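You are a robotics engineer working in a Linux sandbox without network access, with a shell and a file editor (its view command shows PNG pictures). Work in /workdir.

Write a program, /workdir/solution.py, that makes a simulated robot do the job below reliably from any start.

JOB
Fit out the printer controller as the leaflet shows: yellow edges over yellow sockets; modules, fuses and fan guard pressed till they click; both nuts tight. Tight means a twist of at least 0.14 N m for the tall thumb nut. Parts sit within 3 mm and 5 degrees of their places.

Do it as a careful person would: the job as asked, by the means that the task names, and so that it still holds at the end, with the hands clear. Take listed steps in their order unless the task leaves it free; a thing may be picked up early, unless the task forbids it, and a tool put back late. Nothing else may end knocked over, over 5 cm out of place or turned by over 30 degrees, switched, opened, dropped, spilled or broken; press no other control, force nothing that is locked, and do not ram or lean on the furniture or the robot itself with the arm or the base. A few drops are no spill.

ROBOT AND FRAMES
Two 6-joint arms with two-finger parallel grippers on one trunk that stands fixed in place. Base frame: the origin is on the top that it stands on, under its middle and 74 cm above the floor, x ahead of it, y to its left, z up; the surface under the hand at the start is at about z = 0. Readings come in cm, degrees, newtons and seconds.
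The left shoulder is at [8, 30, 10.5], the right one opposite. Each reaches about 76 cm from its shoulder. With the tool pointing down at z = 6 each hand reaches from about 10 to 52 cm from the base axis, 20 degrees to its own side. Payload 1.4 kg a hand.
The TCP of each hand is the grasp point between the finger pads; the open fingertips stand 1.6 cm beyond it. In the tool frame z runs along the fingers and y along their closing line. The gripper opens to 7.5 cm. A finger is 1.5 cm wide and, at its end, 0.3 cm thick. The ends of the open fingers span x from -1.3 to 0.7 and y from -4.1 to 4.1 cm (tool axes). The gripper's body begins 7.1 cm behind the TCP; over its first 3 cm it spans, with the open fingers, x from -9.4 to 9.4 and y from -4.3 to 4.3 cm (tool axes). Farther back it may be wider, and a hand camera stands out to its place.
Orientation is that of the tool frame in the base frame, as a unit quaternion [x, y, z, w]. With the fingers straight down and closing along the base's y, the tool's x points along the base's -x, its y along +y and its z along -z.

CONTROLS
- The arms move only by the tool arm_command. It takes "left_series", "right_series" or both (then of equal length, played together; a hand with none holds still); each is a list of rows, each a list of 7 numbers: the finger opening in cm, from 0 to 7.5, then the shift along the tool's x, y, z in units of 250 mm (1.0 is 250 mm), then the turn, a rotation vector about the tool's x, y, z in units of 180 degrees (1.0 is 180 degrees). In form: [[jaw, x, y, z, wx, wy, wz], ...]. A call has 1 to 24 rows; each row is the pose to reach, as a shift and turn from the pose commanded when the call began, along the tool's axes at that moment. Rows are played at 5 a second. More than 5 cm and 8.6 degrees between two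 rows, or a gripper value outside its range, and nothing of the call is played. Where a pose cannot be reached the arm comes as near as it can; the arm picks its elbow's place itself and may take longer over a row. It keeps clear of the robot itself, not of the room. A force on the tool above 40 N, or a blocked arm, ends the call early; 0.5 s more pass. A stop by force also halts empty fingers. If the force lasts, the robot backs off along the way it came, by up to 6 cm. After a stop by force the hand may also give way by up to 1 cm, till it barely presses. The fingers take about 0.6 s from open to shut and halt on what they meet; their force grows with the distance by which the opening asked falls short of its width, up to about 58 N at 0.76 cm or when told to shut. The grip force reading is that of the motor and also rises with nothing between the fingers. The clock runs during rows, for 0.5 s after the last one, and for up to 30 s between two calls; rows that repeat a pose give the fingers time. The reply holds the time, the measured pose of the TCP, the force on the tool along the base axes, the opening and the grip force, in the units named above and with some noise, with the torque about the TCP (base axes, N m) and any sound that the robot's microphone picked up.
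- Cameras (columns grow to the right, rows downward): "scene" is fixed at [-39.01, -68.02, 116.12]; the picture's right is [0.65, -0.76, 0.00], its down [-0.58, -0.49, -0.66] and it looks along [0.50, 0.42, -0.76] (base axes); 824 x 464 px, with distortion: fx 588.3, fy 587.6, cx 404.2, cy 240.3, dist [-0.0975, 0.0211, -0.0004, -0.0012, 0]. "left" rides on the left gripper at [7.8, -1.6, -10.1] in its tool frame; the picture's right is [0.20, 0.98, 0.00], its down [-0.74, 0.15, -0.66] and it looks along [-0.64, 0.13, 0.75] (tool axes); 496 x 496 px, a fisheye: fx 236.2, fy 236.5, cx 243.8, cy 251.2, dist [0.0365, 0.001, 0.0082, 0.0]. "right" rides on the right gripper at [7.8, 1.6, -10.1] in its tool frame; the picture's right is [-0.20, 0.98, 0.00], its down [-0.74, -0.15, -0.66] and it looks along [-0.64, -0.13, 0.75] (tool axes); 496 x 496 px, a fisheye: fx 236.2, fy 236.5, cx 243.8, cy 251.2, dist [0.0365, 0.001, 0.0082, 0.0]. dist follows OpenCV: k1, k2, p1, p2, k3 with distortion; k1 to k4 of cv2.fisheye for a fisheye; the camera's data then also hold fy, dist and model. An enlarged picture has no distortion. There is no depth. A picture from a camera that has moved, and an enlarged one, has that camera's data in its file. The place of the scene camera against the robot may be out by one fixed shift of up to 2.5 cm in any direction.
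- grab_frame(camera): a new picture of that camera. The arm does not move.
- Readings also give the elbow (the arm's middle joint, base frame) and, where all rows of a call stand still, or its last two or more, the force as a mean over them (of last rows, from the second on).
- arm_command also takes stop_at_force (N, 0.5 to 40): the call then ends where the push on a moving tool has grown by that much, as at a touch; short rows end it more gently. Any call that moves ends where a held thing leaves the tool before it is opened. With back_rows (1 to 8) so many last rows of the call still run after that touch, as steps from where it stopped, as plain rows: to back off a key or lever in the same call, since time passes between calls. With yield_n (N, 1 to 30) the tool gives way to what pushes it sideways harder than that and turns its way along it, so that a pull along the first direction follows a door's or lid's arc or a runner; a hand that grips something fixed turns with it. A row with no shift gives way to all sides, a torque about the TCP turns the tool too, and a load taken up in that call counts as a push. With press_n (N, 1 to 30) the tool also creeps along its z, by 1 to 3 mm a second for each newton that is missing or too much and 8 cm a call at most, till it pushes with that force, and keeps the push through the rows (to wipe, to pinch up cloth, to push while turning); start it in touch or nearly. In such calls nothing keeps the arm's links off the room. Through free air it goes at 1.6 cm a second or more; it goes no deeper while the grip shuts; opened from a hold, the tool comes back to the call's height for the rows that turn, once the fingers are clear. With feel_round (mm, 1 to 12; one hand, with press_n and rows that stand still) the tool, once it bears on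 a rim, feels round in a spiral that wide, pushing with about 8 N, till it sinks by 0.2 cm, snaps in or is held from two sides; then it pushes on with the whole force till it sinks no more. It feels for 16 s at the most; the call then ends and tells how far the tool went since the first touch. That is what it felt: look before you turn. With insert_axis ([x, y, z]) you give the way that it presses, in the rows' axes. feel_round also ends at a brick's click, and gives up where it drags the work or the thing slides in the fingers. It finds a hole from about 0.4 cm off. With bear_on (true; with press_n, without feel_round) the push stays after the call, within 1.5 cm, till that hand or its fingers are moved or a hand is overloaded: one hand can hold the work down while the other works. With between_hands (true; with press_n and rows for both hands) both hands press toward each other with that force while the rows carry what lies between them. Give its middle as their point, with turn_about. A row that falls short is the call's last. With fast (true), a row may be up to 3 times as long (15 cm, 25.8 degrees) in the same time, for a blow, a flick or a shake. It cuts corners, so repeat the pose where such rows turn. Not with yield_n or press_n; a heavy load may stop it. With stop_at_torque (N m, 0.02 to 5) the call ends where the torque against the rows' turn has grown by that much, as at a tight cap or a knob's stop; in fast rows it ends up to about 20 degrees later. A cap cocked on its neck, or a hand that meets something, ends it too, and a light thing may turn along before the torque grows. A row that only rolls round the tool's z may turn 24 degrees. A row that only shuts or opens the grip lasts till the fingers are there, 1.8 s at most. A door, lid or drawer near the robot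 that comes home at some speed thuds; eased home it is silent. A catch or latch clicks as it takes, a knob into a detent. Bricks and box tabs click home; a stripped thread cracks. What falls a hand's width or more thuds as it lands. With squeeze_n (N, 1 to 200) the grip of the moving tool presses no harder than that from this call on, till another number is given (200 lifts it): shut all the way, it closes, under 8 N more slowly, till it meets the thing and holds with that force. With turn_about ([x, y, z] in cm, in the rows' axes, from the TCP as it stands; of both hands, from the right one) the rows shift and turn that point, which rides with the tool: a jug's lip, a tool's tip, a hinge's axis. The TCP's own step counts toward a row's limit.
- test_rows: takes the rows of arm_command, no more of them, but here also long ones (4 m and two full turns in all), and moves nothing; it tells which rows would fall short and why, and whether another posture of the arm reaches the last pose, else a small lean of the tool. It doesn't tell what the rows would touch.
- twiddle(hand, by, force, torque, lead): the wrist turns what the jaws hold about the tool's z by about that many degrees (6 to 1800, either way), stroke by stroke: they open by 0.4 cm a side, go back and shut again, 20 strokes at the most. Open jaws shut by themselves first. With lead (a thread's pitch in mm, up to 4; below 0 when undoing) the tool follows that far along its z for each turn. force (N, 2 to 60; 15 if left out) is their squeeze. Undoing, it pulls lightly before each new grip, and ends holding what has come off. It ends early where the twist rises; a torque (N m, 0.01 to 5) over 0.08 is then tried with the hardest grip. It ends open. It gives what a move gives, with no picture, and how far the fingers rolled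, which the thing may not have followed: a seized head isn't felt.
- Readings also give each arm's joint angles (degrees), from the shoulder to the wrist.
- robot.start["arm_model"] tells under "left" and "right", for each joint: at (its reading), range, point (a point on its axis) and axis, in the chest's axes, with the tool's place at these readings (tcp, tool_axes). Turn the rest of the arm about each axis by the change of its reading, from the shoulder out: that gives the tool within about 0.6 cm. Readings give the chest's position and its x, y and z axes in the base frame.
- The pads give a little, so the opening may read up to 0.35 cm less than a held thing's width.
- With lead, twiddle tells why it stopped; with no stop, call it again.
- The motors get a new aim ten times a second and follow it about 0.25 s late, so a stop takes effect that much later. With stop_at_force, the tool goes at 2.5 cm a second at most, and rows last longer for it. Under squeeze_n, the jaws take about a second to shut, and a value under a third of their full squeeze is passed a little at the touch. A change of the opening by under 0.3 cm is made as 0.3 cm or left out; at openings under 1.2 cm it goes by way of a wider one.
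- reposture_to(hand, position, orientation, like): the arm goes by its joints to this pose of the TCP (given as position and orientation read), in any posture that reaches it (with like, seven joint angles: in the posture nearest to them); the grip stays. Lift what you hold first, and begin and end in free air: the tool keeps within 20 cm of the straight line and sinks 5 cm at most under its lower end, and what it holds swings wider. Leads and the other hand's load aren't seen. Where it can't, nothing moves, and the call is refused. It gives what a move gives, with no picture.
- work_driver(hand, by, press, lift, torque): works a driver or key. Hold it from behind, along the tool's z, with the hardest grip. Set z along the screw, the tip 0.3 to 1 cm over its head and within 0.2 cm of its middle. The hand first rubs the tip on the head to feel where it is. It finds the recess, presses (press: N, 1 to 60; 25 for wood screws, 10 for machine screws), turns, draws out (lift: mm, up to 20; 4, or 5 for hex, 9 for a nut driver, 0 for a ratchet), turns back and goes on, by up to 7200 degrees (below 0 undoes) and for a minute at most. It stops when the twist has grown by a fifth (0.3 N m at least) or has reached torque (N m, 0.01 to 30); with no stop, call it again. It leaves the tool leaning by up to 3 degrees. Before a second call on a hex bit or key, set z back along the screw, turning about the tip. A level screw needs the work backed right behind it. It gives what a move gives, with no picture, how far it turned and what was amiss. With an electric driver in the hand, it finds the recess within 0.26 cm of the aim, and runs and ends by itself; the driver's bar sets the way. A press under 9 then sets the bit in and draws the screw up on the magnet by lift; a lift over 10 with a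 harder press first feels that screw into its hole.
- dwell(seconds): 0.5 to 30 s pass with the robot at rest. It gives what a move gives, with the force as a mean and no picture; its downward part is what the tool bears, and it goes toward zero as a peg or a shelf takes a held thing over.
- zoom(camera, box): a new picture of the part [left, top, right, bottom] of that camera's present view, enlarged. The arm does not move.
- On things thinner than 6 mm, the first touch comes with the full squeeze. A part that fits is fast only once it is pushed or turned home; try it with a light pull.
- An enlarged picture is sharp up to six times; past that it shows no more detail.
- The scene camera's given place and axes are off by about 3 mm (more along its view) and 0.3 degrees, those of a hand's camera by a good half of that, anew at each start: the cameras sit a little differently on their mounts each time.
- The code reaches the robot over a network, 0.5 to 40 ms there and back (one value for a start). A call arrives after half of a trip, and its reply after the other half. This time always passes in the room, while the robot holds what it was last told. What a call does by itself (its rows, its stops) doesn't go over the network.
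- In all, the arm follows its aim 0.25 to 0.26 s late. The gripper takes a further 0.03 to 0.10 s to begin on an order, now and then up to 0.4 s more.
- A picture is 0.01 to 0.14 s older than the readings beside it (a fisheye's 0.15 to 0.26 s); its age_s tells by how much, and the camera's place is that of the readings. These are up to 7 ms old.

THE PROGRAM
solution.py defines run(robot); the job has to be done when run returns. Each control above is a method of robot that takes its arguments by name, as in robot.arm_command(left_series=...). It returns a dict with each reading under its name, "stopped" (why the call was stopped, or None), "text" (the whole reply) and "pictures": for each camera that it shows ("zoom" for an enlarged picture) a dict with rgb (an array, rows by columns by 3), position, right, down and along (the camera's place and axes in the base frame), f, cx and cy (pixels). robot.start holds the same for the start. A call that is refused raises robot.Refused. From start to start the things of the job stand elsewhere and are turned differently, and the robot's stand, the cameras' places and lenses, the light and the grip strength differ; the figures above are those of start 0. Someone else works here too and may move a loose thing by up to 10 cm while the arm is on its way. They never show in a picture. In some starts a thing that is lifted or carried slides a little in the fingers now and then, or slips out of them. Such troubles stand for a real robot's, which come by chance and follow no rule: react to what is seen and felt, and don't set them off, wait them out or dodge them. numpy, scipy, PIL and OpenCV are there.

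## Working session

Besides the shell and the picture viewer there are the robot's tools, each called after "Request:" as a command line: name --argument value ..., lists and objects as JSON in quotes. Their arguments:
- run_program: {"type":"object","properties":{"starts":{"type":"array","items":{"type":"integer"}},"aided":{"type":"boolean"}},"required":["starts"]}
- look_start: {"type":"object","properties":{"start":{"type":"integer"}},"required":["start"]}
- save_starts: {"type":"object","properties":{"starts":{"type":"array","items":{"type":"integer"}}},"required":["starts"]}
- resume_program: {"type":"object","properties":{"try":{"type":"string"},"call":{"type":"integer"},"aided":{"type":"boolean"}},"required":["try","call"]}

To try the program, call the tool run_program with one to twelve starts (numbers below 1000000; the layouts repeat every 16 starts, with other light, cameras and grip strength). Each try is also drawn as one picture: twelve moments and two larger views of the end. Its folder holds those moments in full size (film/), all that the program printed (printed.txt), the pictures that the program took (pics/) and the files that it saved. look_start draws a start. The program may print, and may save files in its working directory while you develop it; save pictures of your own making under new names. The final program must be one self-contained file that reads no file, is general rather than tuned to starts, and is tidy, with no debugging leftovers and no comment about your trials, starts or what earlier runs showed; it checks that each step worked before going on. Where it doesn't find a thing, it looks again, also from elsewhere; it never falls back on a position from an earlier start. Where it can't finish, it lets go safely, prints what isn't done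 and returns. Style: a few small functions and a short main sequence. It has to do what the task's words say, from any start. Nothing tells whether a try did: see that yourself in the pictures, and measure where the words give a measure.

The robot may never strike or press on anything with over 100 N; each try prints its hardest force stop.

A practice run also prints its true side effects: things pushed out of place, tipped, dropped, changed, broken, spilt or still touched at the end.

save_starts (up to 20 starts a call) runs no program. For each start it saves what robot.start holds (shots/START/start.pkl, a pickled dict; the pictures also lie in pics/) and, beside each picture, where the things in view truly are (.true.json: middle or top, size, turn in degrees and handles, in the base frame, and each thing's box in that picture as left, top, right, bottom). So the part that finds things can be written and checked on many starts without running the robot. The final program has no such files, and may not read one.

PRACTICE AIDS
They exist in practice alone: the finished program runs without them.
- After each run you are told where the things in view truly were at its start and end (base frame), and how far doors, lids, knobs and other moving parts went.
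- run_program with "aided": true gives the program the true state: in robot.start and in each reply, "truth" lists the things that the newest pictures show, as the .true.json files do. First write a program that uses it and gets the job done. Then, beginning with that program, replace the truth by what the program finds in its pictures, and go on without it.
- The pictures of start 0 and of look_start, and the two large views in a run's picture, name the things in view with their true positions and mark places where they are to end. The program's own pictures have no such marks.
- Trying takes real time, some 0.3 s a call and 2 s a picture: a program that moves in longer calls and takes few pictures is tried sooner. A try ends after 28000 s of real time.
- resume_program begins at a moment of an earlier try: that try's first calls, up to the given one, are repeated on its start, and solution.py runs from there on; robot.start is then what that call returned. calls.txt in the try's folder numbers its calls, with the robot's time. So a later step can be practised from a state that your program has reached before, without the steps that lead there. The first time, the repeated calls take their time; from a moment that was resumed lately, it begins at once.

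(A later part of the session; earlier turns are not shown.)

```bash
cd /workdir; cat src/d_vision.py src/e_kinds.py
```

```text
# ---------------------------------------------------------------- finding a shape in a picture

BARE = 0.8
CELLS, FINER = 28, 3  # a template's width in cells, and the pixels across a cell


class View:
    """A picture, the pose of its camera and the shapes that are known to be in the way."""

    def __init__(self, picture, gain, camera, blockers=()):
        self.rgb = (picture["rgb"] * (gain / 255)).astype(np.float32)
        self.focal, self.middle, self.fisheye = picture["f"], np.array([picture["cx"], picture["cy"]]), picture.get("dist")
        self.camera, self.eye, self.blockers, self.blurs = camera, camera[:3, 3], list(blockers), {}

    def pixels(self, points):
        return self.project(moved(inverse(self.camera), points))

    def project(self, local):
        if self.fisheye is None:
            return self.middle + self.focal * local[..., :2] / np.maximum(local[..., 2:], 1e-3)
        angle = np.arctan2(length(local[..., :2]), local[..., 2]).clip(0, 1.6)[..., None]
        return self.middle + self.focal * unit(local[..., :2]) * angle * np.polyval([*self.fisheye[::-1], 1], angle ** 2)

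    def shows(self, points, margin=3):
        """Which points are in the picture and not hidden by a blocker."""
        pixels, flat = self.pixels(points), points.reshape(-1, 3)
        shown = ((pixels > margin) & (pixels < np.array(self.rgb.shape[1::-1]) - 1 - margin)).all(-1)
        for shape, frame in self.blockers:
            rays = (flat - self.eye) @ frame[:3, :3]
            shown &= (shape.cast(moved(inverse(frame), self.eye), rays)[0] > 1).reshape(shown.shape)
        return shown

    def sample(self, pixels, step):
        """The colours at pixels that lie about a step apart."""
        level = max(0, round(2 * np.log2(max(step, 1))))
        if level not in self.blurs:
            self.blurs[level] = cv2.GaussianBlur(self.rgb, (0, 0), 0.6 * 2 ** (level / 2))
        return cv2.remap(self.blurs[level], pixels.astype(np.float32), None, cv2.INTER_LINEAR, borderMode=cv2.BORDER_REPLICATE)

    def facing(self, point):
        """Axes that look from the camera straight at a point."""
        return frame_along(point - self.eye, self.camera[:3, 0])


def grid(count, step):
    """A square of points about the origin of the xy plane."""
    line = (np.arange(count) - (count - 1) / 2) * step
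    return np.stack([*np.meshgrid(line, line), np.zeros((count, count))], -1)


def pooled(image):
    return cv2.resize(image, None, fx=1 / FINER, fy=1 / FINER, interpolation=cv2.INTER_AREA).reshape(
        len(image) // FINER, len(image) // FINER, -1)


def evidence(rgb):
    """For each colour, the log odds that a pixel shows it rather than some background."""
    alike = likeness(rgb, RANGES)
    odds = np.log((alike + 0.03) / ((alike * BACKGROUND).max(-1, keepdims=True) + 0.03))
    return odds * (np.array(COLOURS) != "hole")


def patch(view, frame, cell, cells, colours):
    """Evidence of colours and of edge directions in a square that faces the camera."""
    points = moved(frame, grid(cells * FINER, cell / FINER))
    rgb = view.sample(view.pixels(points), cell / FINER * view.focal / length(frame[:3, 3] - view.eye))
    across, down = (cv2.Sobel(rgb ** 0.75, -1, *order) / 8 for order in ((1, 0), (0, 1)))
    edges = np.dstack([(across ** 2 - down ** 2).sum(2), 2 * (across * down).sum(2)])
    edges = cv2.GaussianBlur(edges / (length(edges)[..., None] + 0.02 ** 2), (0, 0), 0.6 * FINER)
    shown = view.shows(moved(frame, grid(cells, cell)))
    return pooled(np.dstack([evidence(rgb)[..., colours], edges])) * shown[..., None]


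def open_edges(shape, eye, among):
    """Those of some edge points that the shape doesn't hide itself."""
    rays = shape.points[among] - eye
    return among[(1 - shape.cast(eye, rays)[0]) * length(rays) < 0.012]


def template(shape, frame, distance, cell):
    """What patch() should show of a shape that has this pose in the patch's frame."""
    eye, back = np.array([0, 0, -distance]), inverse(frame)
    hit = shape.cast(moved(back, eye), (grid(CELLS * 2, cell / 2) - eye).reshape(-1, 3) @ frame[:3, :3])[1]
    cover = (hit[:, None] == np.unique(shape.colours)).reshape(CELLS, 2, CELLS, 2, -1).mean((1, 3))
    shown = open_edges(shape, moved(back, eye), shape.facing_edges(moved(back, eye)))
    start, end = (moved(frame, shape.points[shown] + share * shape.tangents[shown]) - eye for share in (0, 0.01))
    start, end = (points[:, :2] / points[:, 2:] * distance / cell + CELLS / 2 for points in (start, end))
    inside = ((start > 0) & (start < CELLS)).all(1)
    direction = (end - start)[inside] @ (1, 1j)
    edges = np.zeros((CELLS, CELLS), complex)
    np.add.at(edges, tuple(start[inside].astype(int).T[::-1]), -(direction / (abs(direction) + 1e-9)) ** 2)
    edges *= 6 / np.maximum(abs(edges), 1)
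    return np.dstack([cover, edges.real, edges.imag]).astype(np.float32)


def best_shifts(view, shape, templates, frame, cell, spread):
    """For each template its best score, and where in the frame's plane it lies then."""
    extra = int(np.ceil(spread / cell))
    features = patch(view, frame, cell, CELLS + 2 * extra, np.unique(shape.colours))
    windows = np.lib.stride_tricks.sliding_window_view(features, templates.shape[1:])
    scores = templates.reshape(len(templates), -1) @ windows.reshape((2 * extra + 1) ** 2, -1).T
    return scores.max(1), grid(2 * extra + 1, cell).reshape(-1, 3)[scores.argmax(1)]


class Outline:
    """The edge points of a shape that a view should show, with the colours on either side of each."""

    def __init__(self, view, shape, frame, most=700):
        eye = moved(inverse(frame), view.eye)
        among = shape.facing_edges(eye)
        among = among[view.shows(moved(frame, shape.points[among]), 5)]
        self.thinning = len(among) // (2 * most) + 1
        among = open_edges(shape, eye, among[:: self.thinning])
        self.view, self.points, self.tangents = view, shape.points[among], shape.tangents[among]
        rays = self.points - eye
        aside = unit(np.cross(self.tangents, rays)) * length(rays)[:, None] * 1.5 / view.focal
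        sides = shape.cast(eye, np.concatenate([rays - aside, rays + aside]))[1].reshape(2, -1)
        self.ranges = RANGES[np.where(sides == NOTHING, sides[::-1], sides)][:, :, None, None]
        self.bare = (sides == NOTHING)[..., None]

    def match(self, frame, reach, pivot):
        """For each point: its slopes, how many pixels off its edge shows, what weight that has, and how clear it is."""
        pixels = self.view.pixels(moved(frame, self.points))
        tangents = unit(self.view.pixels(moved(frame, self.points + 0.01 * self.tangents)) - pixels)
        normals, step = tangents[:, ::-1] * (1, -1), max(0.75, reach / 5)
        offsets = np.arange(-int(2 * reach / step) - 2, int(2 * reach / step) + 3) * step
        line = pixels[:, None] + offsets[:, None] * normals[:, None]
        one, other = (self.view.sample(line + side * max(step, 1) * tangents[:, None], step) for side in (-1, 1))
        rgb = (one + other) / 2
        across = length(np.gradient(rgb ** 0.75, axis=1)) * max(1, 1 / step)
        crossing = across > length(one ** 0.75 - other ** 0.75)
        peak = (across >= np.roll(across, 1, 1)) & (across > np.roll(across, -1, 1)) & (abs(offsets) < offsets[-2])
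        alike = np.array([np.roll(likeness(rgb, ranges)[..., 0], shift, 1) for ranges, shift in zip(self.ranges, (2, -2))])
        strength = peak * crossing * np.where(self.bare, 1, 0.25 + 0.75 * alike).prod(0) * across ** 2 / (across ** 2 + 0.018 ** 2)
        weights = strength * (1 - BARE * self.bare * alike).prod(0) * np.exp(-0.5 * (offsets / reach) ** 2)
        rows, best = np.arange(len(pixels)), weights.argmax(1).clip(1, len(offsets) - 2)
        low, top, high = (across[rows, best + k] for k in (-1, 0, 1))
        found = offsets[best] + step * np.clip(0.5 * (low - high) / np.minimum(low - 2 * top + high, -1e-9), -0.5, 0.5)
        return self.slopes(frame, normals, pivot), found, weights[rows, best] ** 2 / (weights.sum(1) + 0.03), strength[rows, best]

    def slopes(self, frame, normals, pivot):
        """How many pixels each edge moves for a shift of the shape and for a turn about the pivot."""
        local = inverse(self.view.camera) @ frame
        points = moved(local, self.points)
        pull = np.column_stack([normals, -(normals * points[:, :2]).sum(1) / points[:, 2]]) @ local[:3, :3]
        pull *= self.view.focal / points[:, 2:]
        return np.hstack([pull, np.cross(self.points - pivot, pull)])


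@dataclass
class Sighting:
    frame: np.ndarray
    share: float = 0.0  # of the edge points that should show, how many were found
    count: int = 0

    @property
    def weight(self):
        return (self.share - 0.12) * self.count


def fit(view, shape, start, reach, leeway=(0.5, 10), also=()):
    """Draws a shape's edges onto those of a picture, and of any further ones, from about reach cm away. What they leave
    open stays within about the leeway (cm, degrees) of the start."""
    frame, stiffness = start, 1 / np.repeat([leeway[0], np.radians(leeway[1])], 3) ** 2
    first = max(2.0, reach * view.focal / length(moved(start, shape.centre) - view.eye))
    for count, reach in enumerate([*np.geomspace(first, 1.5, 7), 1.5]):
        if count % 3 == 0:
            outlines = [outline for each in (view, *also) if len((outline := Outline(each, shape, frame)).points) >= 12]
            if not outlines:
                return Sighting(start)
            pivot = pose(outlines[0].points.mean(0))
        slopes, found, weights, strength = map(np.concatenate, zip(*(outline.match(frame, reach, pivot[:3, 3]) for outline in outlines)))
        home, change = to_twist(inverse(frame @ pivot) @ start @ pivot), np.zeros(6)
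        for _ in range(5):
            weighted = slopes.T * (weights / (0.16 * reach ** 2 + (found - slopes @ change) ** 2))
            change = np.linalg.solve(weighted @ slopes + np.diag(stiffness), weighted @ found + stiffness * home)
        frame = frame @ pivot @ from_twist(change) @ inverse(pivot)
    return Sighting(frame, np.mean(strength * np.exp(-0.5 * (found - slopes @ change) ** 2)), len(found) * outlines[0].thinning)


def colour_odds(view, shape, frame):
    """The evidence for a shape's colours at each point of a grid where it should show."""
    centre = moved(frame, shape.centre)
    points = moved(pose(centre) @ view.facing(centre), grid(36, shape.radius / 18))
    hit = shape.cast(moved(inverse(frame), view.eye), (points - view.eye).reshape(-1, 3) @ frame[:3, :3])[1]
    odds = evidence(view.sample(view.pixels(points), 2)).reshape(len(hit), -1)
    used = np.flatnonzero((hit != NOTHING) & view.shows(points).ravel())
    return odds[used, hit[used]]


def ranked(view, shape, sightings):
    """The sightings by how much of the picture they explain, the best first."""
    most = max(sighting.count for sighting in sightings) + 1
    return sorted(sightings, key=lambda s: -s.weight / most - colour_odds(view, shape, s.frame).sum() / 3000)


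def track(view, shape, guesses, spread, focus=None, radius=None, leeway=(0.5, 10), tries=1):
    """Finds a shape within spread cm of one of some poses, judged by what lies within radius of its focus."""
    focus, cell = shape.centre if focus is None else focus, 2 * (radius or shape.radius) / CELLS
    centre = moved(guesses[0], focus)
    frame = pose(centre) @ view.facing(centre)
    templates = np.array([template(shape, inverse(frame) @ guess, length(centre - view.eye), cell) for guess in guesses])
    scores, shifts = best_shifts(view, shape, templates, frame, cell, spread)
    starts = [pose(frame[:3, :3] @ shifts[k]) @ guesses[k] for k in np.argsort(-scores)[:tries]]
    return max((fit(view, shape, start, cell, leeway) for start in starts), key=lambda sighting: sighting.weight)


def attitudes(count):
    """Turns that show a thing from evenly spread sides."""
    heights, angles = np.linspace(-1, 1, 2 * count + 1)[1::2], np.arange(count) * np.pi * (3 - np.sqrt(5))
    sides = np.column_stack([np.sqrt(1 - heights ** 2) * np.cos(angles), np.sqrt(1 - heights ** 2) * np.sin(angles), heights])
    return inverse(frame_along(sides, X + 0.01 * Y))


@functools.cache
def all_round(shape):
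    frames = attitudes(140) @ pose(-shape.centre)
    return frames, np.array([template(shape, frame, 16, 2 * shape.radius / CELLS) for frame in frames])


def search(view, shape, centre, symmetries, spread=0.6, tries=7):
    """Finds a shape near a point, however it lies."""
    frames, templates = all_round(shape)
    cell, found, starts = 2 * shape.radius / CELLS, [], []
    for spin in range(0, 360, 15):
        frame = pose(centre) @ view.facing(centre) @ turn(Z, spin)
        scores, shifts = best_shifts(view, shape, templates, frame, cell, spread)
        found += zip(scores, frame @ pose(shifts) @ frames)
    for _, start in sorted(found, key=lambda entry: -entry[0])[:400]:
        if len(starts) < tries and all(apart(start @ symmetries, other)[1].min() > 22 for other in starts):
            starts.append(start)
    rough = ranked(view, shape, [fit(view, shape, start, 1.3 * cell, (1, 15)) for start in starts])
    nudges = [turn(axis, 9, shape.centre) for axis in (X, -X, Y, -Y, Z, -Z)] + [turn(Z, 180)]
    starts = [sighting.frame for sighting in rough[:3]] + [rough[0].frame @ nudge for nudge in nudges]
    return ranked(view, shape, rough[:1] + [fit(view, shape, start, cell, (1, 15)) for start in starts])[0]
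# ---------------------------------------------------------------- kinds of parts, and the leaflet's steps

def turns(count):
    return turn(Z, np.arange(count) * 360 / count)


@dataclass(eq=False)
class Kind:
    name: str
    shape: Shape
    looks: dict  # square cm of each colour that it shows on the chart, the telling one first
    lying_height: float  # of its middle, as it lies about
    top: tuple  # taken from above: the height of the fingertips, and its widths along x and y there
    side: tuple = ()  # taken from the side: the height of the fingers' edge, and its widths there
    ways_round: int = 1  # in how many turns about its z it fits
    entry: float = 0.6  # how far above its place it first meets what takes it
    clicks: bool = True
    rises: tuple = (0,)  # how much higher it may also be taken from above
    most_lean: float = 42  # of the tool that fits it
    reversible: bool = False

    @property
    def symmetries(self):
        return turns(self.ways_round)

    @property
    def likenesses(self):
        """All turns that leave it looking the same."""
        return np.concatenate([self.symmetries @ turn(X, flip, self.shape.centre) for flip in (0, 180)[: 1 + self.reversible]])


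def driver(name, colour):
    return Kind(name, Shape(driver_solids(colour)), {colour: 2.2, "yellow": 0.6}, 0.9, (1.4, 1.4, 1.07), (1.2, 2.03, 1.51), rises=(0, 0.25))


def fuse(colour):
    return Kind(f"{colour} fuse", Shape(fuse_solids(colour), 0.07), {colour: 2.2}, 0.4, (1.25, 0.5, 1.9), (1.15, 0.38, 1.9), 2, rises=(0, 0.15))


AXIS_DRIVER, FEED_DRIVER = driver("axis driver", "blue"), driver("feed driver", "red")
GREEN_FUSE, RED_FUSE = fuse("green"), fuse("red")
RELAY = Kind("relay", Shape(relay_solids()), dict(dull=3.8, yellow=0.2), 0.9, (1.55, 1.87, 1.56), (1.4, 1.87, 1.56), rises=(0, 0.25))
RADIO = Kind("radio", Shape(radio_solids()), dict(blue=1.8, dull=4.3), 0.9, (0.7, 2.89, 2.39), (1.2, 2.89, 2.39))
LID = Kind("lid", Shape(lid_solids(), 0.2), dict(teal=12, dull=3), 3.1, (3.45, 4.8, 4.8), (), 2, 1.47, False)
NUT = Kind("thumb nut", Shape(nut_solids()), dict(dull=6, yellow=0.3), 1, (2.75, 1.96, 1.96), (2.2, 1.96, 1.96), 24, 0.8, False, most_lean=7)
FAN = Kind("fan", Shape(fan_solids()), dict(dull=13), 0.5, (0.15, 4.02, 4.02), (0.9, 4.02, 4.02), 4, 1.6, False)
GUARD = Kind("fan guard", Shape(guard_solids()), dict(yellow=17), 0.4, (0.12, 4.2, 4.2), (), 2, reversible=True)
KINDS = [AXIS_DRIVER, FEED_DRIVER, RELAY, RADIO, GREEN_FUSE, RED_FUSE, LID, NUT, FAN, GUARD]
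ALIKE = [{AXIS_DRIVER, RADIO, RELAY, NUT, FAN}, {FEED_DRIVER, RED_FUSE}]
BOARD = Shape(board_solids(), 0.15)
LEAFLET = Shape(placed(turn(Y, -63), [box(14.85, 0, 29.7, 42, -0.1, 0, "light")]), 0.5)

LID_REST = 1.6
STEPS = ([(AXIS_DRIVER, (*spot, SEATED)) for spot in DRIVER_SPOTS[:3]] + [(FEED_DRIVER, (*DRIVER_SPOTS[3], SEATED))]
         + [(RELAY, (*spot, SEATED)) for spot in RELAY_SPOTS] + [(RADIO, (*RADIO_SPOT, SEATED))]
         + [(GREEN_FUSE, (*FUSE_SPOTS["green"], SEATED)), (RED_FUSE, (*FUSE_SPOTS["red"], SEATED))]
         + [(LID, (0, 0, LID_REST)), (NUT, (0, STUD_Y, 2.3)), (NUT, (0, -STUD_Y, 2.3))]
         + [(FAN, (0, 0, LID_REST + 4.59)), (GUARD, (0, 0, LID_REST + 5.59))])
```

```bash
cd /workdir; cat src/f_chain.py src/g_arm.py src/h_chart.py
```

```text
# ---------------------------------------------------------------- the chain of an arm's joints

JOINTS = [0, 1, 3, 4, 5, 6]


class Chain:
    """Kinematics of one arm: an upright axis, three parallel ones and a wrist of two that cross."""

    def __init__(self, model, chest):
        self.rest, self.limits = np.array(model["at"])[JOINTS], np.array(model["range"])[JOINTS]
        self.points, self.axes = np.array(model["point"])[JOINTS] + chest, unit(np.array(model["axis"])[JOINTS])
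        self.rest_tool = frame_along(model["tool_axes"][2], model["tool_axes"][0], np.add(model["tcp"], chest))
        self.wrist = self.points[5] + self.axes[5] * ((self.points[4] - self.points[5]) @ self.axes[5])

    def motions(self, joints):
        """How each link has moved from the rest posture."""
        changes = np.moveaxis(joints - self.rest, -1, 0)
        return list(itertools.accumulate(map(turn, self.axes, changes, self.points), np.matmul))

    def tool(self, joints):
        return self.motions(joints)[-1] @ self.rest_tool

    def solve(self, tool):
        """The joint angles for a pose of the tool, whatever their limits; NaN where it is too far away."""
        (base, shoulder, elbow, pitch), (upright, level) = self.points[:4], self.axes[:2]
        motion, pointing = tool @ inverse(self.rest_tool), self.axes[5]
        first = swing(upright, self.wrist - base, moved(motion, self.wrist) - base)
        motion = turn(upright, -first, base) @ motion
        aim = motion[..., :3, :3] @ pointing
        lean = swing(level, pointing, aim)
        fifth = swing(self.axes[4], pointing, (turn(level, -lean) @ motion)[..., :3, :3] @ pointing)
        reach = moved(motion, self.wrist) - moved(turn(level, lean), self.wrist - pitch) - shoulder
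        upper, lower = elbow - shoulder, pitch - elbow
        cosine = (length(reach) ** 2 - upper @ upper - lower @ lower) / (2 * length(upper) * length(lower))
        third = np.degrees(np.arccos(np.where(abs(cosine) < 1, cosine, np.nan))) - swing(level, upper, lower)
        second = swing(level, upper + moved(turn(level, third), lower), reach)
        rolled = (turn(self.axes[4], -fifth) @ turn(level, -lean) @ motion)[..., :3, :3] @ level
        changes = np.stack([first, second, third, lean - second - third, fifth, swing(pointing, level, rolled)], -1)
        return (self.rest + changes + 180) % 360 - 180

    def slack(self, joints):
        """Degrees left to the nearest joint limit."""
        return np.nan_to_num(np.minimum(joints - self.limits[:, 0], self.limits[:, 1] - joints).min(-1), nan=-180)
# ---------------------------------------------------------------- an arm with its hand and camera

TIP, WIDEST, DOWN = 1.6, 7.5, turn(Y, 180)
ROW_UNITS = np.repeat([25, np.pi], 3)
LAG = np.array([0.15, 0.22, 0.12, 0.42, 0.4, 0.48])  # degrees that friction keeps each joint behind its command
FINGER = [(-5.6, -7.0, 0.62, 0.39, 2.59), (-0.97, -2.8, 0.57, 0.07, 0.74), (TIP, -0.58, 0.58, 0.0, 0.3)]  # z, x range, y range


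class Setback(Exception):
    """Something went otherwise than planned, and the step has to be taken up again."""


class Missing(Exception):
    """Something that the job needs isn't there."""


class NoWay(Setback):
    """A move can't be made, and so it wasn't begun."""


@functools.cache
def fingers(gap, spacing=0.5):
    solids = []
    for side in (1, -1):
        rings = [box((x0 + x1) / 2, side * (gap + y0 + y1) / 2, x1 - x0, y1 - y0, z, z, "dark")[0] for z, x0, x1, y0, y1 in FINGER]
        solids += [(low, high, "dark") for low, high in itertools.pairwise(rings)]
    return Shape(solids, spacing)


@functools.cache
def finger_points(gap):
    """Points along the fingers' edges, as spheres of no radius."""
    shape = fingers(gap, 0.7)
    points = np.unique(np.concatenate([shape.corners, shape.points]).round(2), axis=0)
    return np.pad(points[(points[:, 2] > -2.5) | (np.arange(len(points)) % 3 == 0) | (points[:, 0] < -6.9)], ((0, 0), (0, 1)))


def palm(camera):
    """Lines with a radius that enclose the hand behind its fingers, in the tool's frame."""
    lines = [((-4.4, 0, -16), (-4.4, 0, -10), 4), ((-7.3, -3, -7.8), (-7.3, 3, -7.8), 2.4), ((-1.5, -3, -7.8), (-1.5, 3, -7.8), 2.4),
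             ((1, 0, -12), camera - 2 * Z, 1.6), (camera, camera + (1, 0, -2), 2.3)]
    return [(np.array(start), np.array(end), radius) for start, end, radius in lines]


def beads(start, end, radius):
    """Spheres along a line, as rows of centre and radius."""
    return np.linspace((*start, radius), (*end, radius), int(length(end - start) / radius) + 2)


def camera_of(picture):
    return frame_along(picture["along"], picture["right"], picture["position"])


def gain_of(picture):
    """The factors that give the mat its usual colour."""
    rgb = picture["rgb"].reshape(-1, 3) / 255
    mat = rgb[(rgb[:, 2] > 1.3 * rgb[:, 0]) & (rgb[:, 2] > 0.1)]
    return MAT / np.median(mat, 0) if len(mat) > 500 else np.ones(3)


class Arm:
    """Its joints are off their readings by offsets, and its base by a shift; every pose here is meant to be a true one."""

    def __init__(self, robot, side):
        self.robot, self.side, self.other = robot, side, None
        self.chain = Chain(robot.start["arm_model"][side], np.round(robot.start["chest position"], 1))
        picture = robot.start["pictures"][side]
        self.gain, self.offsets, self.shift = gain_of(picture), np.zeros(6), np.zeros(3)
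        self.mount = self.stated_mount = inverse(self.chain.rest_tool) @ camera_of(picture)
        self.lens = View(picture, self.gain, np.eye(4))
        self.read(robot.start)
        self.opening, self.load, self.held = WIDEST, None, None
        self.lead, self.clicked = np.zeros(6), False
        self.limbs, self.sightings = self.measure_limbs(), []
        self.palm_spheres = np.concatenate([beads(*line) for line in palm(self.mount[:3, 3])])
        self.palm_solids = [bar(*line) for line in palm(self.mount[:3, 3])]

    def measure_limbs(self):
        """Lines with a radius that enclose the links behind the hand: (link, start, end, radius) in the rest posture."""
        base, shoulder, elbow, pitch, yaw, _ = self.chain.points
        return [(0, base * (1, 1, 0), shoulder, 5), (1, shoulder, elbow, 4.5), (2, elbow + 3 * Z, pitch, 5.5), (3, pitch, yaw, 4),
                (4, yaw, self.chain.wrist, 4)]

    def hand_spheres(self, opening):
        return np.concatenate([self.palm_spheres, finger_points(round(opening, 1))])

    def hand_solids(self, opening):
        return self.palm_solids + fingers(round(opening, 1)).solids

    def read(self, reply):
        axes = Rotation.from_quat(reply[f"{self.side}_orientation"]).as_matrix()
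        self.reading, self.gap = pose(reply[f"{self.side}_position"], axes), reply[f"{self.side}_finger_gap"]
        self.motors = self.motors_for(self.reading, np.array(reply[f"{self.side}_joint angles"])[JOINTS])
        self.force = np.array(reply[f"{self.side}_contact_force"])

    def motors_for(self, reading, roughly):
        motors = self.chain.solve(reading)
        return motors if abs(motors - roughly).max() < 2 else roughly

    @property
    def tool(self):
        return self.tool_at(self.motors)

    def motions(self, motors):
        return [pose(self.shift) @ motion for motion in self.chain.motions(motors + self.offsets)]

    def tool_at(self, motors):
        return self.motions(motors)[-1] @ self.chain.rest_tool

    def solve(self, tool):
        return self.chain.solve(pose(-self.shift) @ tool) - self.offsets

    def slack(self, tool):
        """Degrees that the joints have to spare at a pose, a nearly straight elbow counting as a limit."""
        motors = self.solve(tool)
        return np.minimum(self.chain.slack(motors), np.nan_to_num(motors[..., 2], nan=-180) - 12)

    def spheres(self, motors, opening=None):
        """Centres and radii that cover the moving links, the hand and its load (or the bare hand, at an opening)."""
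        motions = self.motions(motors)
        groups = [(motions[link], beads(*line)) for link, *line in self.limbs[1:]]
        groups.append((motions[-1] @ self.chain.rest_tool, self.hand_spheres(opening or self.width)))
        if self.load and not opening:
            points = self.load.shape.points[:: len(self.load.shape.points) // 60]
            groups.append((groups[-1][0] @ self.held, np.pad(points, ((0, 0), (0, 1)))))
        return (np.concatenate([moved(frame, spheres[:, :3]) for frame, spheres in groups], -2),
                np.concatenate([spheres[:, 3] for _, spheres in groups]))

    @property
    def width(self):
        return self.gap if self.load else self.opening

    def link_solids(self, motors):
        motions = self.motions(motors)
        return [bar(*moved(motions[link], [start, end]), radius) for link, start, end, radius in self.limbs]

    def solids(self):
        load = placed(self.held, [box(*self.load.shape.centre[:2], *np.ptp(self.load.shape.corners, 0)[:2], 0,
                                      2 * self.load.shape.centre[2], "dark")]) if self.load else []
        return self.link_solids(self.motors) + placed(self.tool, self.hand_solids(self.width) + load)

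    def call(self, control, **arguments):
        try:
            reply = getattr(self.robot, control)(**arguments)
        except self.robot.Refused as refusal:
            raise NoWay(str(refusal)) from None
        self.read(reply)
        self.other.read(reply)
        self.clicked |= any(sound in reply["text"].partition("heard:")[2] for sound in ("snap", "click"))
        return reply

    def command(self, rows, **options):
        """Plays some rows; gives the reason if they were stopped."""
        return self.call("arm_command", **{f"{self.side}_series": [[self.opening, *row] for row in rows]}, **options)["stopped"]

    def play(self, postures, **options):
        """Takes the motors through some postures. At the end each is led on by as much as friction holds it back,
        and the arm comes to rest."""
        reached = self.motors
        for posture in postures:
            reached = posture - np.clip(posture - reached, -LAG, LAG)
        aim = postures[-1] + LAG * np.clip((postures[-1] - reached) / 0.15, -1, 1)
        readings, base = self.chain.tool(np.array([*postures] + [aim] * 5)), self.chain.tool(self.motors + self.lead)
        for chunk in np.array_split(readings, len(readings) // 23 + 1):
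            stopped = self.command((to_twist(inverse(base) @ chunk) / ROW_UNITS).tolist(), **options)
            base, self.lead = chunk[-1], np.clip(aim - self.motors, -LAG - 0.05, LAG + 0.05) * (not stopped)
            if stopped:
                raise Setback(stopped)

    def steps(self, corners, step=4.3):
        """Postures along straight joint moves, as far apart as two rows may be."""
        fine = np.concatenate([np.linspace(start, end, 60) for start, end in itertools.pairwise(corners)])
        distances, angles = apart(self.chain.tool(fine[:-1]), self.chain.tool(fine[1:]))
        progress = np.r_[0, np.cumsum(np.maximum(distances / step, angles / 7.2))]
        marks = np.linspace(0, progress[-1], int(progress[-1]) + 2)[1:]
        return np.column_stack([np.interp(marks, progress, joint) for joint in fine.T])

    def line(self, start, end):
        """Postures for a straight move of the tool, or None if it can't be made."""
        tools = np.array([between(start, end, share) for share in np.linspace(0, 1, 6)[1:]])
        return list(self.solve(tools)) if self.chain.slack(self.solve(tools)).min() > 0.5 else None

    def slide(self, tool, step=2.5, **options):
        line = self.line(self.tool, tool)
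        if line is None:
            raise NoWay("the arm can't make a move")
        self.play(self.steps([self.motors, *line], step), **options)

    def settle(self, tool, within=0.1, tries=3, point=TIP * Z, step=1.0):
        """Slides to a pose, and again while friction leaves a point of the tool short of it."""
        for _ in range(tries):
            self.slide(tool, step)
            if length(moved(self.tool, point) - moved(tool, point)) < within:
                break

    def grip(self, opening):
        self.opening = float(np.clip(opening, 0, WIDEST))
        self.command([[0] * 6] * 2)

    def press(self, way, force, rows=6, **options):
        """Presses in a direction of the base frame."""
        self.command([[0] * 6] * rows, press_n=force, insert_axis=(way @ self.tool[:3, :3]).tolist(), **options)

    def view(self, picture):
        """The picture with the camera's true pose, and both arms as blockers."""
        self.motors = self.motors_for(camera_of(picture) @ inverse(self.stated_mount), self.motors)
        own = fingers(round(self.gap, 1)).solids + [box(-4, 0, 10, 11, -20, -5.4, "dark")]
        arms = Shape(self.other.solids() + self.link_solids(self.motors)[:2], 99)
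        return View(picture, self.gain, self.tool @ self.mount, [(Shape(own, 99), self.tool), (arms, np.eye(4))])

    def wide_view(self):
        return self.view(self.robot.grab_frame(camera=self.side)["pictures"][self.side])

    def close_view(self, point, radius):
        local, size = moved(inverse(self.tool @ self.mount), point), len(self.lens.rgb)
        half = np.clip(self.lens.focal * np.arctan(radius / length(local)), size / 12, size / 2.5)
        middle = np.clip(self.lens.project(local), half, size - half)
        box_ = [int(edge) for edge in (*(middle - half), *(middle + half))]
        return self.view(self.robot.zoom(camera=self.side, box=box_)["pictures"]["zoom"])

    def find_fingers(self):
        """Corrects the camera's mount by where the fingers show."""
        view = self.close_view(moved(self.tool, -Z), 6)
        view.blockers = []
        seen = fit(view, fingers(round(self.gap, 2), 0.1), self.tool, 0.3, (0.15, 0.01))
        if seen.share > 0.15 and apart(seen.frame, self.tool)[0] < 0.5:
            self.mount = inverse(seen.frame) @ view.camera
# ---------------------------------------------------------------- a chart of the bench top

CHART_CELL, CHART_COARSE = 0.25, 4
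CHANNELS = ("blue", "red", "green", "yellow", "teal", "dull")


def disc(radius):
    return (length(grid(2 * int(radius / CHART_CELL) + 1, CHART_CELL)) <= radius).astype(np.uint8)


def disc_sum(image, radius):
    """The square cm of something within a radius of each cell."""
    return cv2.filter2D(image.astype(np.float32), -1, disc(radius) * CHART_CELL ** 2)


def opened(mask, radius):
    """A mask without what is too narrow for a disc."""
    return cv2.morphologyEx(mask.astype(np.uint8), cv2.MORPH_OPEN, disc(radius)) > 0


def sight_quality(eye, points):
    """Above 1 where a camera is near and steep enough over points to show small parts."""
    rays = eye - points
    return 90 * rays[..., 2] ** 2 / length(rays) ** 3


class Chart:
    """The bench as seen from above, pieced together from wide pictures."""

    def __init__(self):
        x, y = np.meshgrid(np.arange(1, 65, CHART_CELL), np.arange(-74, 74, CHART_CELL), indexing="ij")
        self.points = np.dstack([x, y, np.full(x.shape, 0.6)])
        self.rgb, self.quality = np.full(self.points.shape, MAT, np.float32), np.zeros(x.shape)
        self.ignored, self.plate = np.zeros((2, *x.shape), bool)

    def within(self, frame, *sizes):
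        return (abs(moved(inverse(frame), self.points)[..., :2]) < np.divide(sizes, 2)).all(-1)

    def mark(self, board, leaflet):
        """Notes where the fixed things are."""
        self.plate = self.within(board, 17, 25)
        self.ignored = self.within(board, 12.4, 17.4) | self.within(board, 3, 21.2) | self.near(np.zeros(3), 7)
        for side in (1, -1):
            self.ignored |= self.within(pose((6, 30 * side, 0)), 9, 22)
        if leaflet is not None:
            self.ignored |= self.within(leaflet @ pose(14 * X), 29, 43.5)
        self.forget_colours()

    def add(self, view):
        coarse = self.points[::CHART_COARSE, ::CHART_COARSE]
        shown = view.shows(coarse) & (angle_between(coarse - view.eye, view.camera[:3, 2]) < 57)
        shown = np.kron(cv2.erode(shown.astype(np.uint8), np.ones((3, 3))), np.ones((CHART_COARSE,) * 2))
        quality = sight_quality(view.eye, self.points) * shown
        newer = quality > np.clip(0.8 * self.quality, 0.4, 1.5)
        self.rgb[newer], self.quality[newer] = view.sample(view.pixels(self.points), 1)[newer], quality[newer]
        self.forget_colours()

    def near(self, point, radius):
        return length(self.points[..., :2] - point[:2]) < radius

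    def clear(self, point, radius):
        self.rgb[self.near(point, radius)] = MAT
        self.forget_colours()

    def forget_colours(self):
        self.__dict__.pop("colours", None)

    def colours(self):
        """Masks of the cells that show each colour, and of those that show anything but bare ground."""
        alike = dict(zip(COLOURS, np.moveaxis(likeness(self.rgb, RANGES), -1, 0)))
        pad = disc_sum(opened(disc_sum(alike["pink"] > 0.3, 1) > 1.5, 2), 1.5) > 0.01
        alike["red"] = np.maximum(alike["red"], alike["pink"] * ~pad)
        ground = np.max([alike["mat"], alike["wood"], alike["pink"] * pad], 0)
        alike["dull"] = np.max([alike[name] for name in ("dark", "grey", "light")], 0)
        found = {name: (alike[name] > 0.4) & (alike[name] > ground) & ~self.ignored for name in (*CHANNELS, "board")}
        bright = np.any([found[name] for name in CHANNELS[:-1]], 0)
        found["dull"] = opened(found["dull"] & ~bright & ~self.plate, 0.4)
        found["thing"] = bright | opened((ground < 0.15) & ~self.ignored & ~self.plate, 0.4)
        return found | {"pad": pad}

    def peaks(self, image, blur, least):
        """A mask of the peaks of a blurred image."""
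        image = cv2.GaussianBlur(image.astype(np.float32), (0, 0), blur / CHART_CELL)
        return (image >= cv2.dilate(image, np.ones((13, 13)))) & (image > least)

    def spots(self, kind):
        """Points where something of a kind may lie, the likeliest first."""
        shown, (telling, size) = self.colours, next(iter(kind.looks.items()))
        crowding = (disc_sum(shown["thing"], 5) - disc_sum(shown["thing"], 3.2)) / 46 * (kind is not LID)
        cells = self.peaks(shown["thing"], 0.8, 0.2) & (crowding < 0.4)
        for name in kind.looks.keys() - {"dull"}:
            cells |= self.peaks(shown[name], 0.45 * np.sqrt(kind.looks[name] + 0.3), 0.06)
        misfits = {name: (np.sqrt(abs(disc_sum(shown[name], 2.5))) - np.sqrt(kind.looks.get(name, 0))) ** 2 for name in CHANNELS}
        misfits["dull"] = np.where(self.plate, np.minimum(misfits["dull"], 0.6), misfits["dull"] / (1 if telling == "dull" else 3))
        misfit = sum(misfits.values()) + crowding * (8 if telling == "dull" else 2) + (length(self.points - 25 * X) / 55) ** 4
        cells &= misfit < 6.5
        return self.points[cells][np.argsort(misfit[cells])]

    def at(self, image, points):
        cells = np.round((points[..., :2] - self.points[0, 0, :2]) / CHART_CELL).astype(int).clip(0, np.array(image.shape) - 1)
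        return image[cells[..., 0], cells[..., 1]]

    def room(self):
        """How far each cell is from all but open ground."""
        taken = self.colours["thing"] | self.colours["pad"] | self.ignored | self.plate | (self.quality == 0)
        return cv2.distanceTransform((~taken).astype(np.uint8), cv2.DIST_L2, 5) * CHART_CELL

    def heights(self, but, radius):
        """How high what lies in each cell may be, but for what is within a radius of a point."""
        things = self.colours["thing"] & ~self.near(but, radius)
        large = opened(disc_sum(things, 1) > 1.5, 3.2)
        return np.max([0.6 * self.colours["pad"], 1.7 * things, 3.4 * large, 6.3 * (large & self.colours["teal"])], 0)
```

```bash
cd /workdir; cat src/i_bench.py src/j_survey.py src/k_finding.py
```

```text
# ---------------------------------------------------------------- the bench, and getting about over it

CRUISE, FAR = 7.5, 51.5  # the height that clears all parts; where tall things may begin


class Bench:
    """Both arms and all that is known about the room."""

    def __init__(self, robot):
        self.arms = [Arm(robot, side) for side in ("left", "right")]
        self.arms[0].other, self.arms[1].other = self.arms[::-1]
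        self.chart, self.random = Chart(), np.random.default_rng(0)
        self.board, self.leaflet, self.fitted, self.notes = None, None, [], []

    def note(self, point, kind):
        """Remembers what lies at a point: a kind of part, or None."""
        self.forget(point)
        self.notes.append((point, kind))

    def forget(self, point):
        self.notes = [note for note in self.notes if length(note[0][:2] - point[:2]) > 2.2]

    def nearest(self, point):
        return min(self.arms, key=lambda arm: length(arm.chain.points[0] - point))

    def fixtures(self, floor=0.0, visiting=None):
        """Solids to keep clear of. The far end of the bench is open only about a point that is to be visited."""
        solids = [box(0, 0, 400, 400, -10, floor, "wood"), rod(0, 0, 11, 0, 8, "dark"), box(-7, 0, 20, 9, 0, 90, "dark"),
                  box(90, 0, 40, 400, 0, 90, "grey")]
        lanes = [(0, 400)] if visiting is None or visiting[0] < FAR - 14 else [(visiting[1] + side * 115, 200) for side in (1, -1)]
        solids += [box(FAR + 20, y, 40, wide, 0, 22, "grey") for y, wide in lanes]
        if self.lid_top():
            solids += placed(self.board, [box(0, 0, 6, 21, 0, self.lid_top() - 1.5, "light"), box(0, 0, 6, 6, 0, self.lid_top(), "teal")])
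        if self.leaflet is None:
            return solids + [box(FAR + 15, 0, 40, 400, 0, 12, "grey")]
        return solids + placed(self.leaflet, [(*[np.array([(0, y, 0), (19.5, y, 0), (13.5, y, 26.7)])[::-1] for y in (-21.2, 21.2)], "light")])

    def gaps(self, arm, postures, solids, opening=None):
        """For each posture, how far the arm stays from the solids. Its upper arm may be low."""
        centres, radii = arm.spheres(np.asarray(postures), opening)
        return (Shape(solids, 99).clearance(centres) - radii)[..., 3:].min(-1)

    def folded(self, arm, postures):
        """Whether the hand comes near its own base or upper arm."""
        centres, radii = arm.spheres(np.asarray(postures))
        own = np.concatenate([centres[..., :5, :], np.broadcast_to(arm.limbs[0][1], centres[..., :1, :].shape)], -2)
        return (length(centres[..., 19:, None, :] - own[..., None, :, :]) - radii[19:, None]).min((-1, -2)) < 6

    def route(self, arm, start, goal, visiting=None):
        """Corners of a clear way between two postures, or None."""
        solids = self.fixtures(CRUISE - 1.5, visiting) + arm.other.solids()
        margin = min(1.5, self.gaps(arm, [start, goal], solids).min() - 0.3)

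        def clear(corners):
            postures = np.concatenate([np.linspace(a, b, int(abs(a - b).max() / 4) + 2) for a, b in itertools.pairwise(corners)])
            return (self.gaps(arm, postures, solids).min() > margin and arm.chain.slack(postures).min() > 0
                    and not self.folded(arm, postures[1:-1]).any())

        ways = [[start, goal]]
        for wander in np.linspace(0.1, 1.5, 120):
            lift = wander * (self.random.normal(size=6) * (12, 10, 10, 18, 18, 8) - (0, 25, 0, 15, 0, 0))
            shares = np.sort(self.random.uniform(-0.2, 1.2, self.random.integers(1, 3))).clip(0, 1)
            ways.append([start, *(start + share * (goal - start) + lift for share in shares), goal])
        return next(filter(clear, ways), None)

    def raised(self, arm, tools, opening=None):
        """Poses lifted till the fingers and their load clear all parts; far ones are also drawn in, to stay in reach."""
        centres, radii = arm.spheres(arm.motors, opening)
        lowest = moved(tools, moved(inverse(arm.tool), centres[radii == 0]))[..., 2].min(-1)
        lift, outward = np.maximum(self.cruise(tools[..., :3, 3]) - lowest, 0), (tools[..., :3, 3] - arm.chain.points[0]) * (1, 1, 0)
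        return pose(lift[..., None] * (Z - unit(outward) * np.clip(length(outward) / 12 - 2.8, 0, 0.8)[..., None])) @ tools

    def cruise(self, points):
        near_lid = self.lid_top() > 0 and length(points[..., :2] - self.board[:2, 3]) < 16
        return np.where(near_lid, self.lid_top() + 1.5, CRUISE)

    def lid_top(self):
        return LID_REST + 6.4 if any(kind is LID for kind, _ in self.fitted) else 0

    def travel(self, arm, tool):
        """Goes to a pose: straight up from among the parts, over them by a clear way, and straight down."""
        start, end = self.raised(arm, arm.tool), self.raised(arm, tool)
        first, last = arm.line(arm.tool, start) or [arm.motors], arm.line(end, tool)
        way = last and self.route(arm, first[-1], arm.solve(end), max(start[:3, 3], end[:3, 3], key=lambda point: point[0]))
        if not way:
            raise NoWay("no clear way")
        arm.play(arm.steps([arm.motors, *first, *way, *last]))

    def park(self, arm):
        """Draws an arm back to its own side, out of the other's way."""
        x, y, _ = arm.chain.points[0]
        tool = pose((x + 21, 1.33 * y, 22)) @ turn(Z, 25 * np.sign(y)) @ turn(Y, 140)
        if apart(arm.tool, tool)[0] > 3:
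            self.travel(arm, tool)

    def make_room(self, arm, tool):
        """Parks the other arm if it is near the way to a pose."""
        postures = np.linspace(arm.motors, arm.solve(self.raised(arm, tool)), 8)
        if not self.gaps(arm, postures, arm.other.solids()).min() > 7:
            self.park(arm.other)

    def viewpoints(self, arm, points, distances, count=4000):
        """Reachable poses of the tool that each have one of the points in clear view."""
        points = np.reshape(points, (-1, 3))[self.random.integers(len(np.reshape(points, (-1, 3))), size=count)]
        backs = unit(self.random.normal(size=(count, 3)) * (0.45, 0.45, 0) + Z)
        eyes = points + backs * self.random.uniform(*distances, (count, 1))
        tools = frame_along(-backs, self.random.normal(size=(count, 3)), eyes) @ turn(X, -26) @ inverse(arm.mount)
        tools = tools[arm.slack(tools) > 5]
        postures = arm.solve(tools)
        solids = self.fixtures(CRUISE) + arm.other.solids()
        return tools[:600][(self.gaps(arm, postures[:600], solids) > 1.5) & ~self.folded(arm, postures[:600])]

    def effort(self, arm, tools):
        """About how many seconds it takes to get to poses."""
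        return length((arm.solve(tools) - arm.motors) * (1.2, 1, 1, 1, 1, 1)) / 40

    def go_to_best(self, arm, tools, costs):
        for tool in tools[np.argsort(costs)[:4]]:
            with contextlib.suppress(NoWay):
                return self.travel(arm, tool)
        raise NoWay("nowhere to look from")
# ---------------------------------------------------------------- getting to know the bench

JOINT_PLAY, OFFSET_SPREAD = (0.1, 0.1, 0.1, 0.35, 0.35, 0.35), (0.45, 0.55, 0.3, 3, 1.5, 2.5)  # degrees


def board_shape(bench):
    """The board with all that has been fitted to it."""
    return board_with(tuple(bench.fitted))


@functools.cache
def board_with(steps):
    solids = [solid for kind, place in steps for solid in placed(pose(place), kind.shape.solids)]
    return Shape(BOARD.solids + solids, 0.15)


def calibrate(bench, arm, sighting, focus):
    """Takes a sighting of the board in, and finds the board's pose and the arms' errors that explain all so far."""
    seen = inverse(arm.tool) @ sighting.frame @ pose(focus)
    play = to_twist(inverse(arm.tool @ seen) @ arm.tool_at(arm.motors + np.diag(JOINT_PLAY)) @ seen)
    noise = np.linalg.cholesky(play.T @ play + np.diag(np.repeat([0.05, 0.003], 3) ** 2))
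    arm.sightings.append((arm.motors, seen, pose(focus), np.linalg.inv(noise)))

    def misses(values):
        bench.board, result = pose((*values[:2], 0)) @ turn(Z, values[2]), []
        for each, errors in zip(bench.arms, values[3:].reshape(2, 9)):
            each.offsets, each.shift = errors[:6], errors[6:]
            result += [each.offsets / OFFSET_SPREAD, (each.tool_at(each.chain.rest) - each.chain.rest_tool)[:3, 3] / 0.22]
            if each.sightings:
                motors, sights, foci, weights = map(np.array, zip(*each.sightings))
                result += list((weights @ to_twist(inverse(bench.board @ foci) @ each.tool_at(motors) @ sights)[..., None])[..., 0])
        return np.concatenate(result)

    board = sighting.frame if bench.board is None else bench.board
    start = np.r_[board[:2, 3], swing(Z, X, board[:3, 0]), np.ravel([(*each.offsets, *each.shift) for each in bench.arms])]
    misses(least_squares(misses, start + 1e-3, loss="soft_l1", f_scale=2, xtol=1e-4).x)


def sweep(bench, until=lambda: False):
    """Takes wide pictures, each from where it shows the most that is still unseen, till the chart is whole."""
    chart = bench.chart
    points, unseen = chart.points[::12, ::12], lambda: (chart.quality[::12, ::12] < 1) & ~chart.ignored[::12, ::12]
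    for arm in bench.arms:
        bench.park(arm.other)
        distance, rival = (length(points[..., :2] - each.chain.points[0, :2]) for each in (arm, arm.other))
        own = (distance < rival + 8) & (distance > 9) & (distance < 66)
        for _ in range(6):
            wanted = points[own & unseen()]
            if until() or len(wanted) < 12:
                break
            tools = bench.viewpoints(arm, wanted, (26, 44))
            cameras = tools @ arm.mount
            local = unit(moved(inverse(cameras), wanted))
            shown = (local[..., 2] > 0.58) & (local[..., 1] < 0.4 * abs(local[..., 0]) - 0.2)
            gains = (shown & (sight_quality(cameras[:, None, :3, 3], wanted) > 1.1)).sum(1)
            if gains.max(initial=0) < 8:
                break
            bench.go_to_best(arm, tools, -gains / (6 + bench.effort(arm, tools)))
            chart.add(bench_view(bench, arm))


def bench_view(bench, arm):
    """A wide picture, less what the leaflet and the hand's load hide."""
    view = arm.wide_view()
    if bench.leaflet is not None:
        view.blockers.append((LEAFLET, bench.leaflet))
    if arm.load:
        view.blockers.append((arm.load.shape, arm.tool @ arm.held))
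    return view


def rough_board(bench):
    """The middle of the greenest patch of the chart, if that can be the circuit board."""
    green = disc_sum(bench.chart.colours["board"] & (bench.chart.points[..., 0] < FAR - 5), 8)
    return bench.chart.points[green > 0.97 * green.max()].mean(0) if green.max() > 30 else None


def sight_board(bench, arm, centre):
    view = arm.close_view(centre, 16)
    guesses = pose((*centre[:2], 0)) @ turns(36) if bench.board is None else [bench.board]
    seen = track(view, BOARD, guesses, 7, leeway=(3, 8), tries=4)
    starts = [seen.frame @ nudge for nudge in (np.eye(4), pose(0.5 * Y), pose(-0.5 * Y))]
    seen = max((fit(view, BOARD, start, 0.3, (1, 4)) for start in starts), key=lambda sighting: sighting.weight)
    if seen.share > 0.4:
        calibrate(bench, arm, seen, (0, 0, PCB_TOP))
    return seen.share > 0.4


def study_board(bench, arm, centre, views=4):
    """Looks at the board in postures that differ as much as may be."""
    bench.park(arm.other)
    postures, good = [], 0
    while good < views and len(postures) < 3 * views:
        centre = centre if bench.board is None else bench.board[:3, 3]
        tools = bench.viewpoints(arm, centre, (22, 36))
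        novelty = np.min([length(arm.solve(tools) - earlier) for earlier in postures] + [np.full(len(tools), 90)], 0)
        bench.go_to_best(arm, tools, bench.effort(arm, tools) - novelty / 18)
        postures.append(arm.motors)
        good += sight_board(bench, arm, centre)
    if good < 2:
        raise Setback("the board can't be made out")


def find_leaflet(bench):
    """It stands somewhere behind the board."""
    centre = moved(bench.board, (25, 0, 10))
    arm = bench.nearest(centre)
    bench.park(arm.other)
    for _ in range(4):
        eyes = (20, centre[1], 38) + bench.random.normal(size=(3000, 3)) * (5, 10, 4)
        tools = frame_along(centre - eyes, bench.random.normal(size=(3000, 3)), eyes) @ turn(X, -28) @ inverse(arm.mount)
        tools = tools[(arm.slack(tools) > 5) & (length(eyes - centre) > 42)]
        tools = tools[bench.gaps(arm, arm.solve(tools), bench.fixtures(CRUISE) + arm.other.solids()) > 2]
        bench.go_to_best(arm, tools, bench.effort(arm, tools))
        view = arm.close_view(centre, 40)
        guesses = pose(centre - LEAFLET.centre * (1, 0, 0) - centre[2] * Z) @ turn(Z, np.arange(-12, 13, 4))
        seen = fit(view, LEAFLET, track(view, LEAFLET, guesses, 16, leeway=(8, 10), tries=3).frame, 1.5, (8, 10))
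        if seen.share > 0.35 and abs(seen.frame[2, 3]) < 2 and angle_between(seen.frame[:3, 2], Z) < 8:
            bench.leaflet = pose((*seen.frame[:2, 3], 0)) @ turn(Z, swing(Z, Y, seen.frame[:3, 1]))
            return


def chart_anew(bench):
    bench.chart, bench.notes = Chart(), []
    bench.chart.mark(bench.board, bench.leaflet)
    sweep(bench)


def get_bearings(bench, pictures):
    for arm in bench.arms:
        bench.chart.add(arm.view(pictures[arm.side]))
        arm.find_fingers()
    if rough_board(bench) is None:
        sweep(bench, lambda: rough_board(bench) is not None)
    centre = rough_board(bench)
    if centre is None:
        raise Setback("the board isn't to be seen")
    for arm in (bench.nearest(centre), bench.nearest(centre).other):
        study_board(bench, arm, centre)
    find_leaflet(bench)
    chart_anew(bench)
# ---------------------------------------------------------------- finding a part

SURE, SEEN = 0.42, 0.25  # shares of a part's edges that have to show: to take it for one, and to follow it


def middle(kind, frame):
    return moved(frame, kind.shape.centre)


def look_at(bench, arm, point, distances=(20, 33)):
    """Brings a camera near a point, somewhat aslant, and takes what it shows into the chart."""
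    if abs(point[1] - arm.other.tool[1, 3]) < 45:
        bench.park(arm.other)
    tools = bench.viewpoints(arm, point, distances)
    rays = (tools @ arm.mount)[:, :3, 3] - point
    bench.go_to_best(arm, tools, bench.effort(arm, tools) + length(rays) / 3 + abs(angle_between(rays, Z) - 25) / 8)
    bench.chart.add(bench_view(bench, arm))


def rests(kind, frame):
    """Whether a part could be lying on the bench or on the board like this."""
    return -1.2 < moved(frame, kind.shape.corners)[:, 2].min() < 3.5


def identify(arm, kind, point):
    """The kind of the part at a point, which is thought to be of the kind given, and its pose; or None, None."""
    view, best = arm.close_view(point, 1.2 * kind.shape.radius + 2), (0, None, None)
    rivals = [other for other in KINDS if other is not kind and {kind, other} <= next((group for group in ALIKE if kind in group), set())]
    for other in [kind, *rivals]:
        centre = point + (other.lying_height - point[2]) * Z
        seen = search(view, other.shape, centre, other.symmetries, 0.8 + 0.15 * other.shape.radius)
        odds = colour_odds(view, other.shape, seen.frame)
        if seen.share > SURE and rests(other, seen.frame) and odds.mean() > 0.3:
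            best = max(best, (seen.share * odds.mean() * other.shape.radius, other, seen.frame), key=lambda entry: entry[0])
    return best[1:]


def inspect(bench, arm, kind, point):
    """Looks for a part about a point; gives its pose, or None. What else is found there is noted."""
    look_at(bench, arm, point, (30, 40) if kind is LID else (20, 33))
    nearby = [spot for spot in bench.chart.spots(kind) if length(spot[:2] - point[:2]) < 2 + 0.3 * kind.shape.radius]
    point = min(nearby, key=lambda spot: length(spot - point), default=point)
    found, frame = identify(arm, kind, point)
    bench.note(point if found is None else middle(found, frame), found)
    return frame if found is kind else None


def leads(bench, kind):
    """Points to look at: where the kind was seen, then likely spots that haven't been looked at."""
    spots = [spot for spot in bench.chart.spots(kind) if all(length(spot[:2] - point[:2]) > 2.2 for point, _ in bench.notes)]
    return [point for point, found in bench.notes[::-1] if found is kind] + spots


def find(bench, kind):
    """A loose part's pose, and the arm that saw it."""
    for _ in range(3):
        for _ in range(9):
            points = leads(bench, kind)
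            if not points:
                break
            arm = bench.nearest(points[0])
            bench.note(points[0], None)
            with contextlib.suppress(NoWay):
                frame = inspect(bench, arm, kind, points[0])
                if frame is not None:
                    return arm, frame
        chart_anew(bench)
    raise Missing("it isn't to be found")


def follow(view, kind, guess, spread, tilts=(0,), axis=Y):
    """A part's pose near a guess, which may be out by some tilts about an axis of the base frame."""
    guesses = turn(axis, np.array(tilts, float), middle(kind, guess)) @ guess
    seen = track(view, kind.shape, guesses, spread, tries=min(3, len(tilts)))
    if seen.share < SURE:
        seen = ranked(view, kind.shape, [seen, search(view, kind.shape, middle(kind, guess), kind.symmetries, spread)])[0]
    if len(kind.symmetries) == 1:
        turned = fit(view, kind.shape, seen.frame @ turn(Z, 180, kind.shape.centre * (0, 1, 0)), 0.1)
        seen = turned if turned.share > seen.share + 0.06 else seen
    if seen.share < SEEN:
        raise Setback("the part is out of sight")
    likes = seen.frame @ kind.likenesses
    return likes[apart(likes, guess)[1].argmin()]
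```

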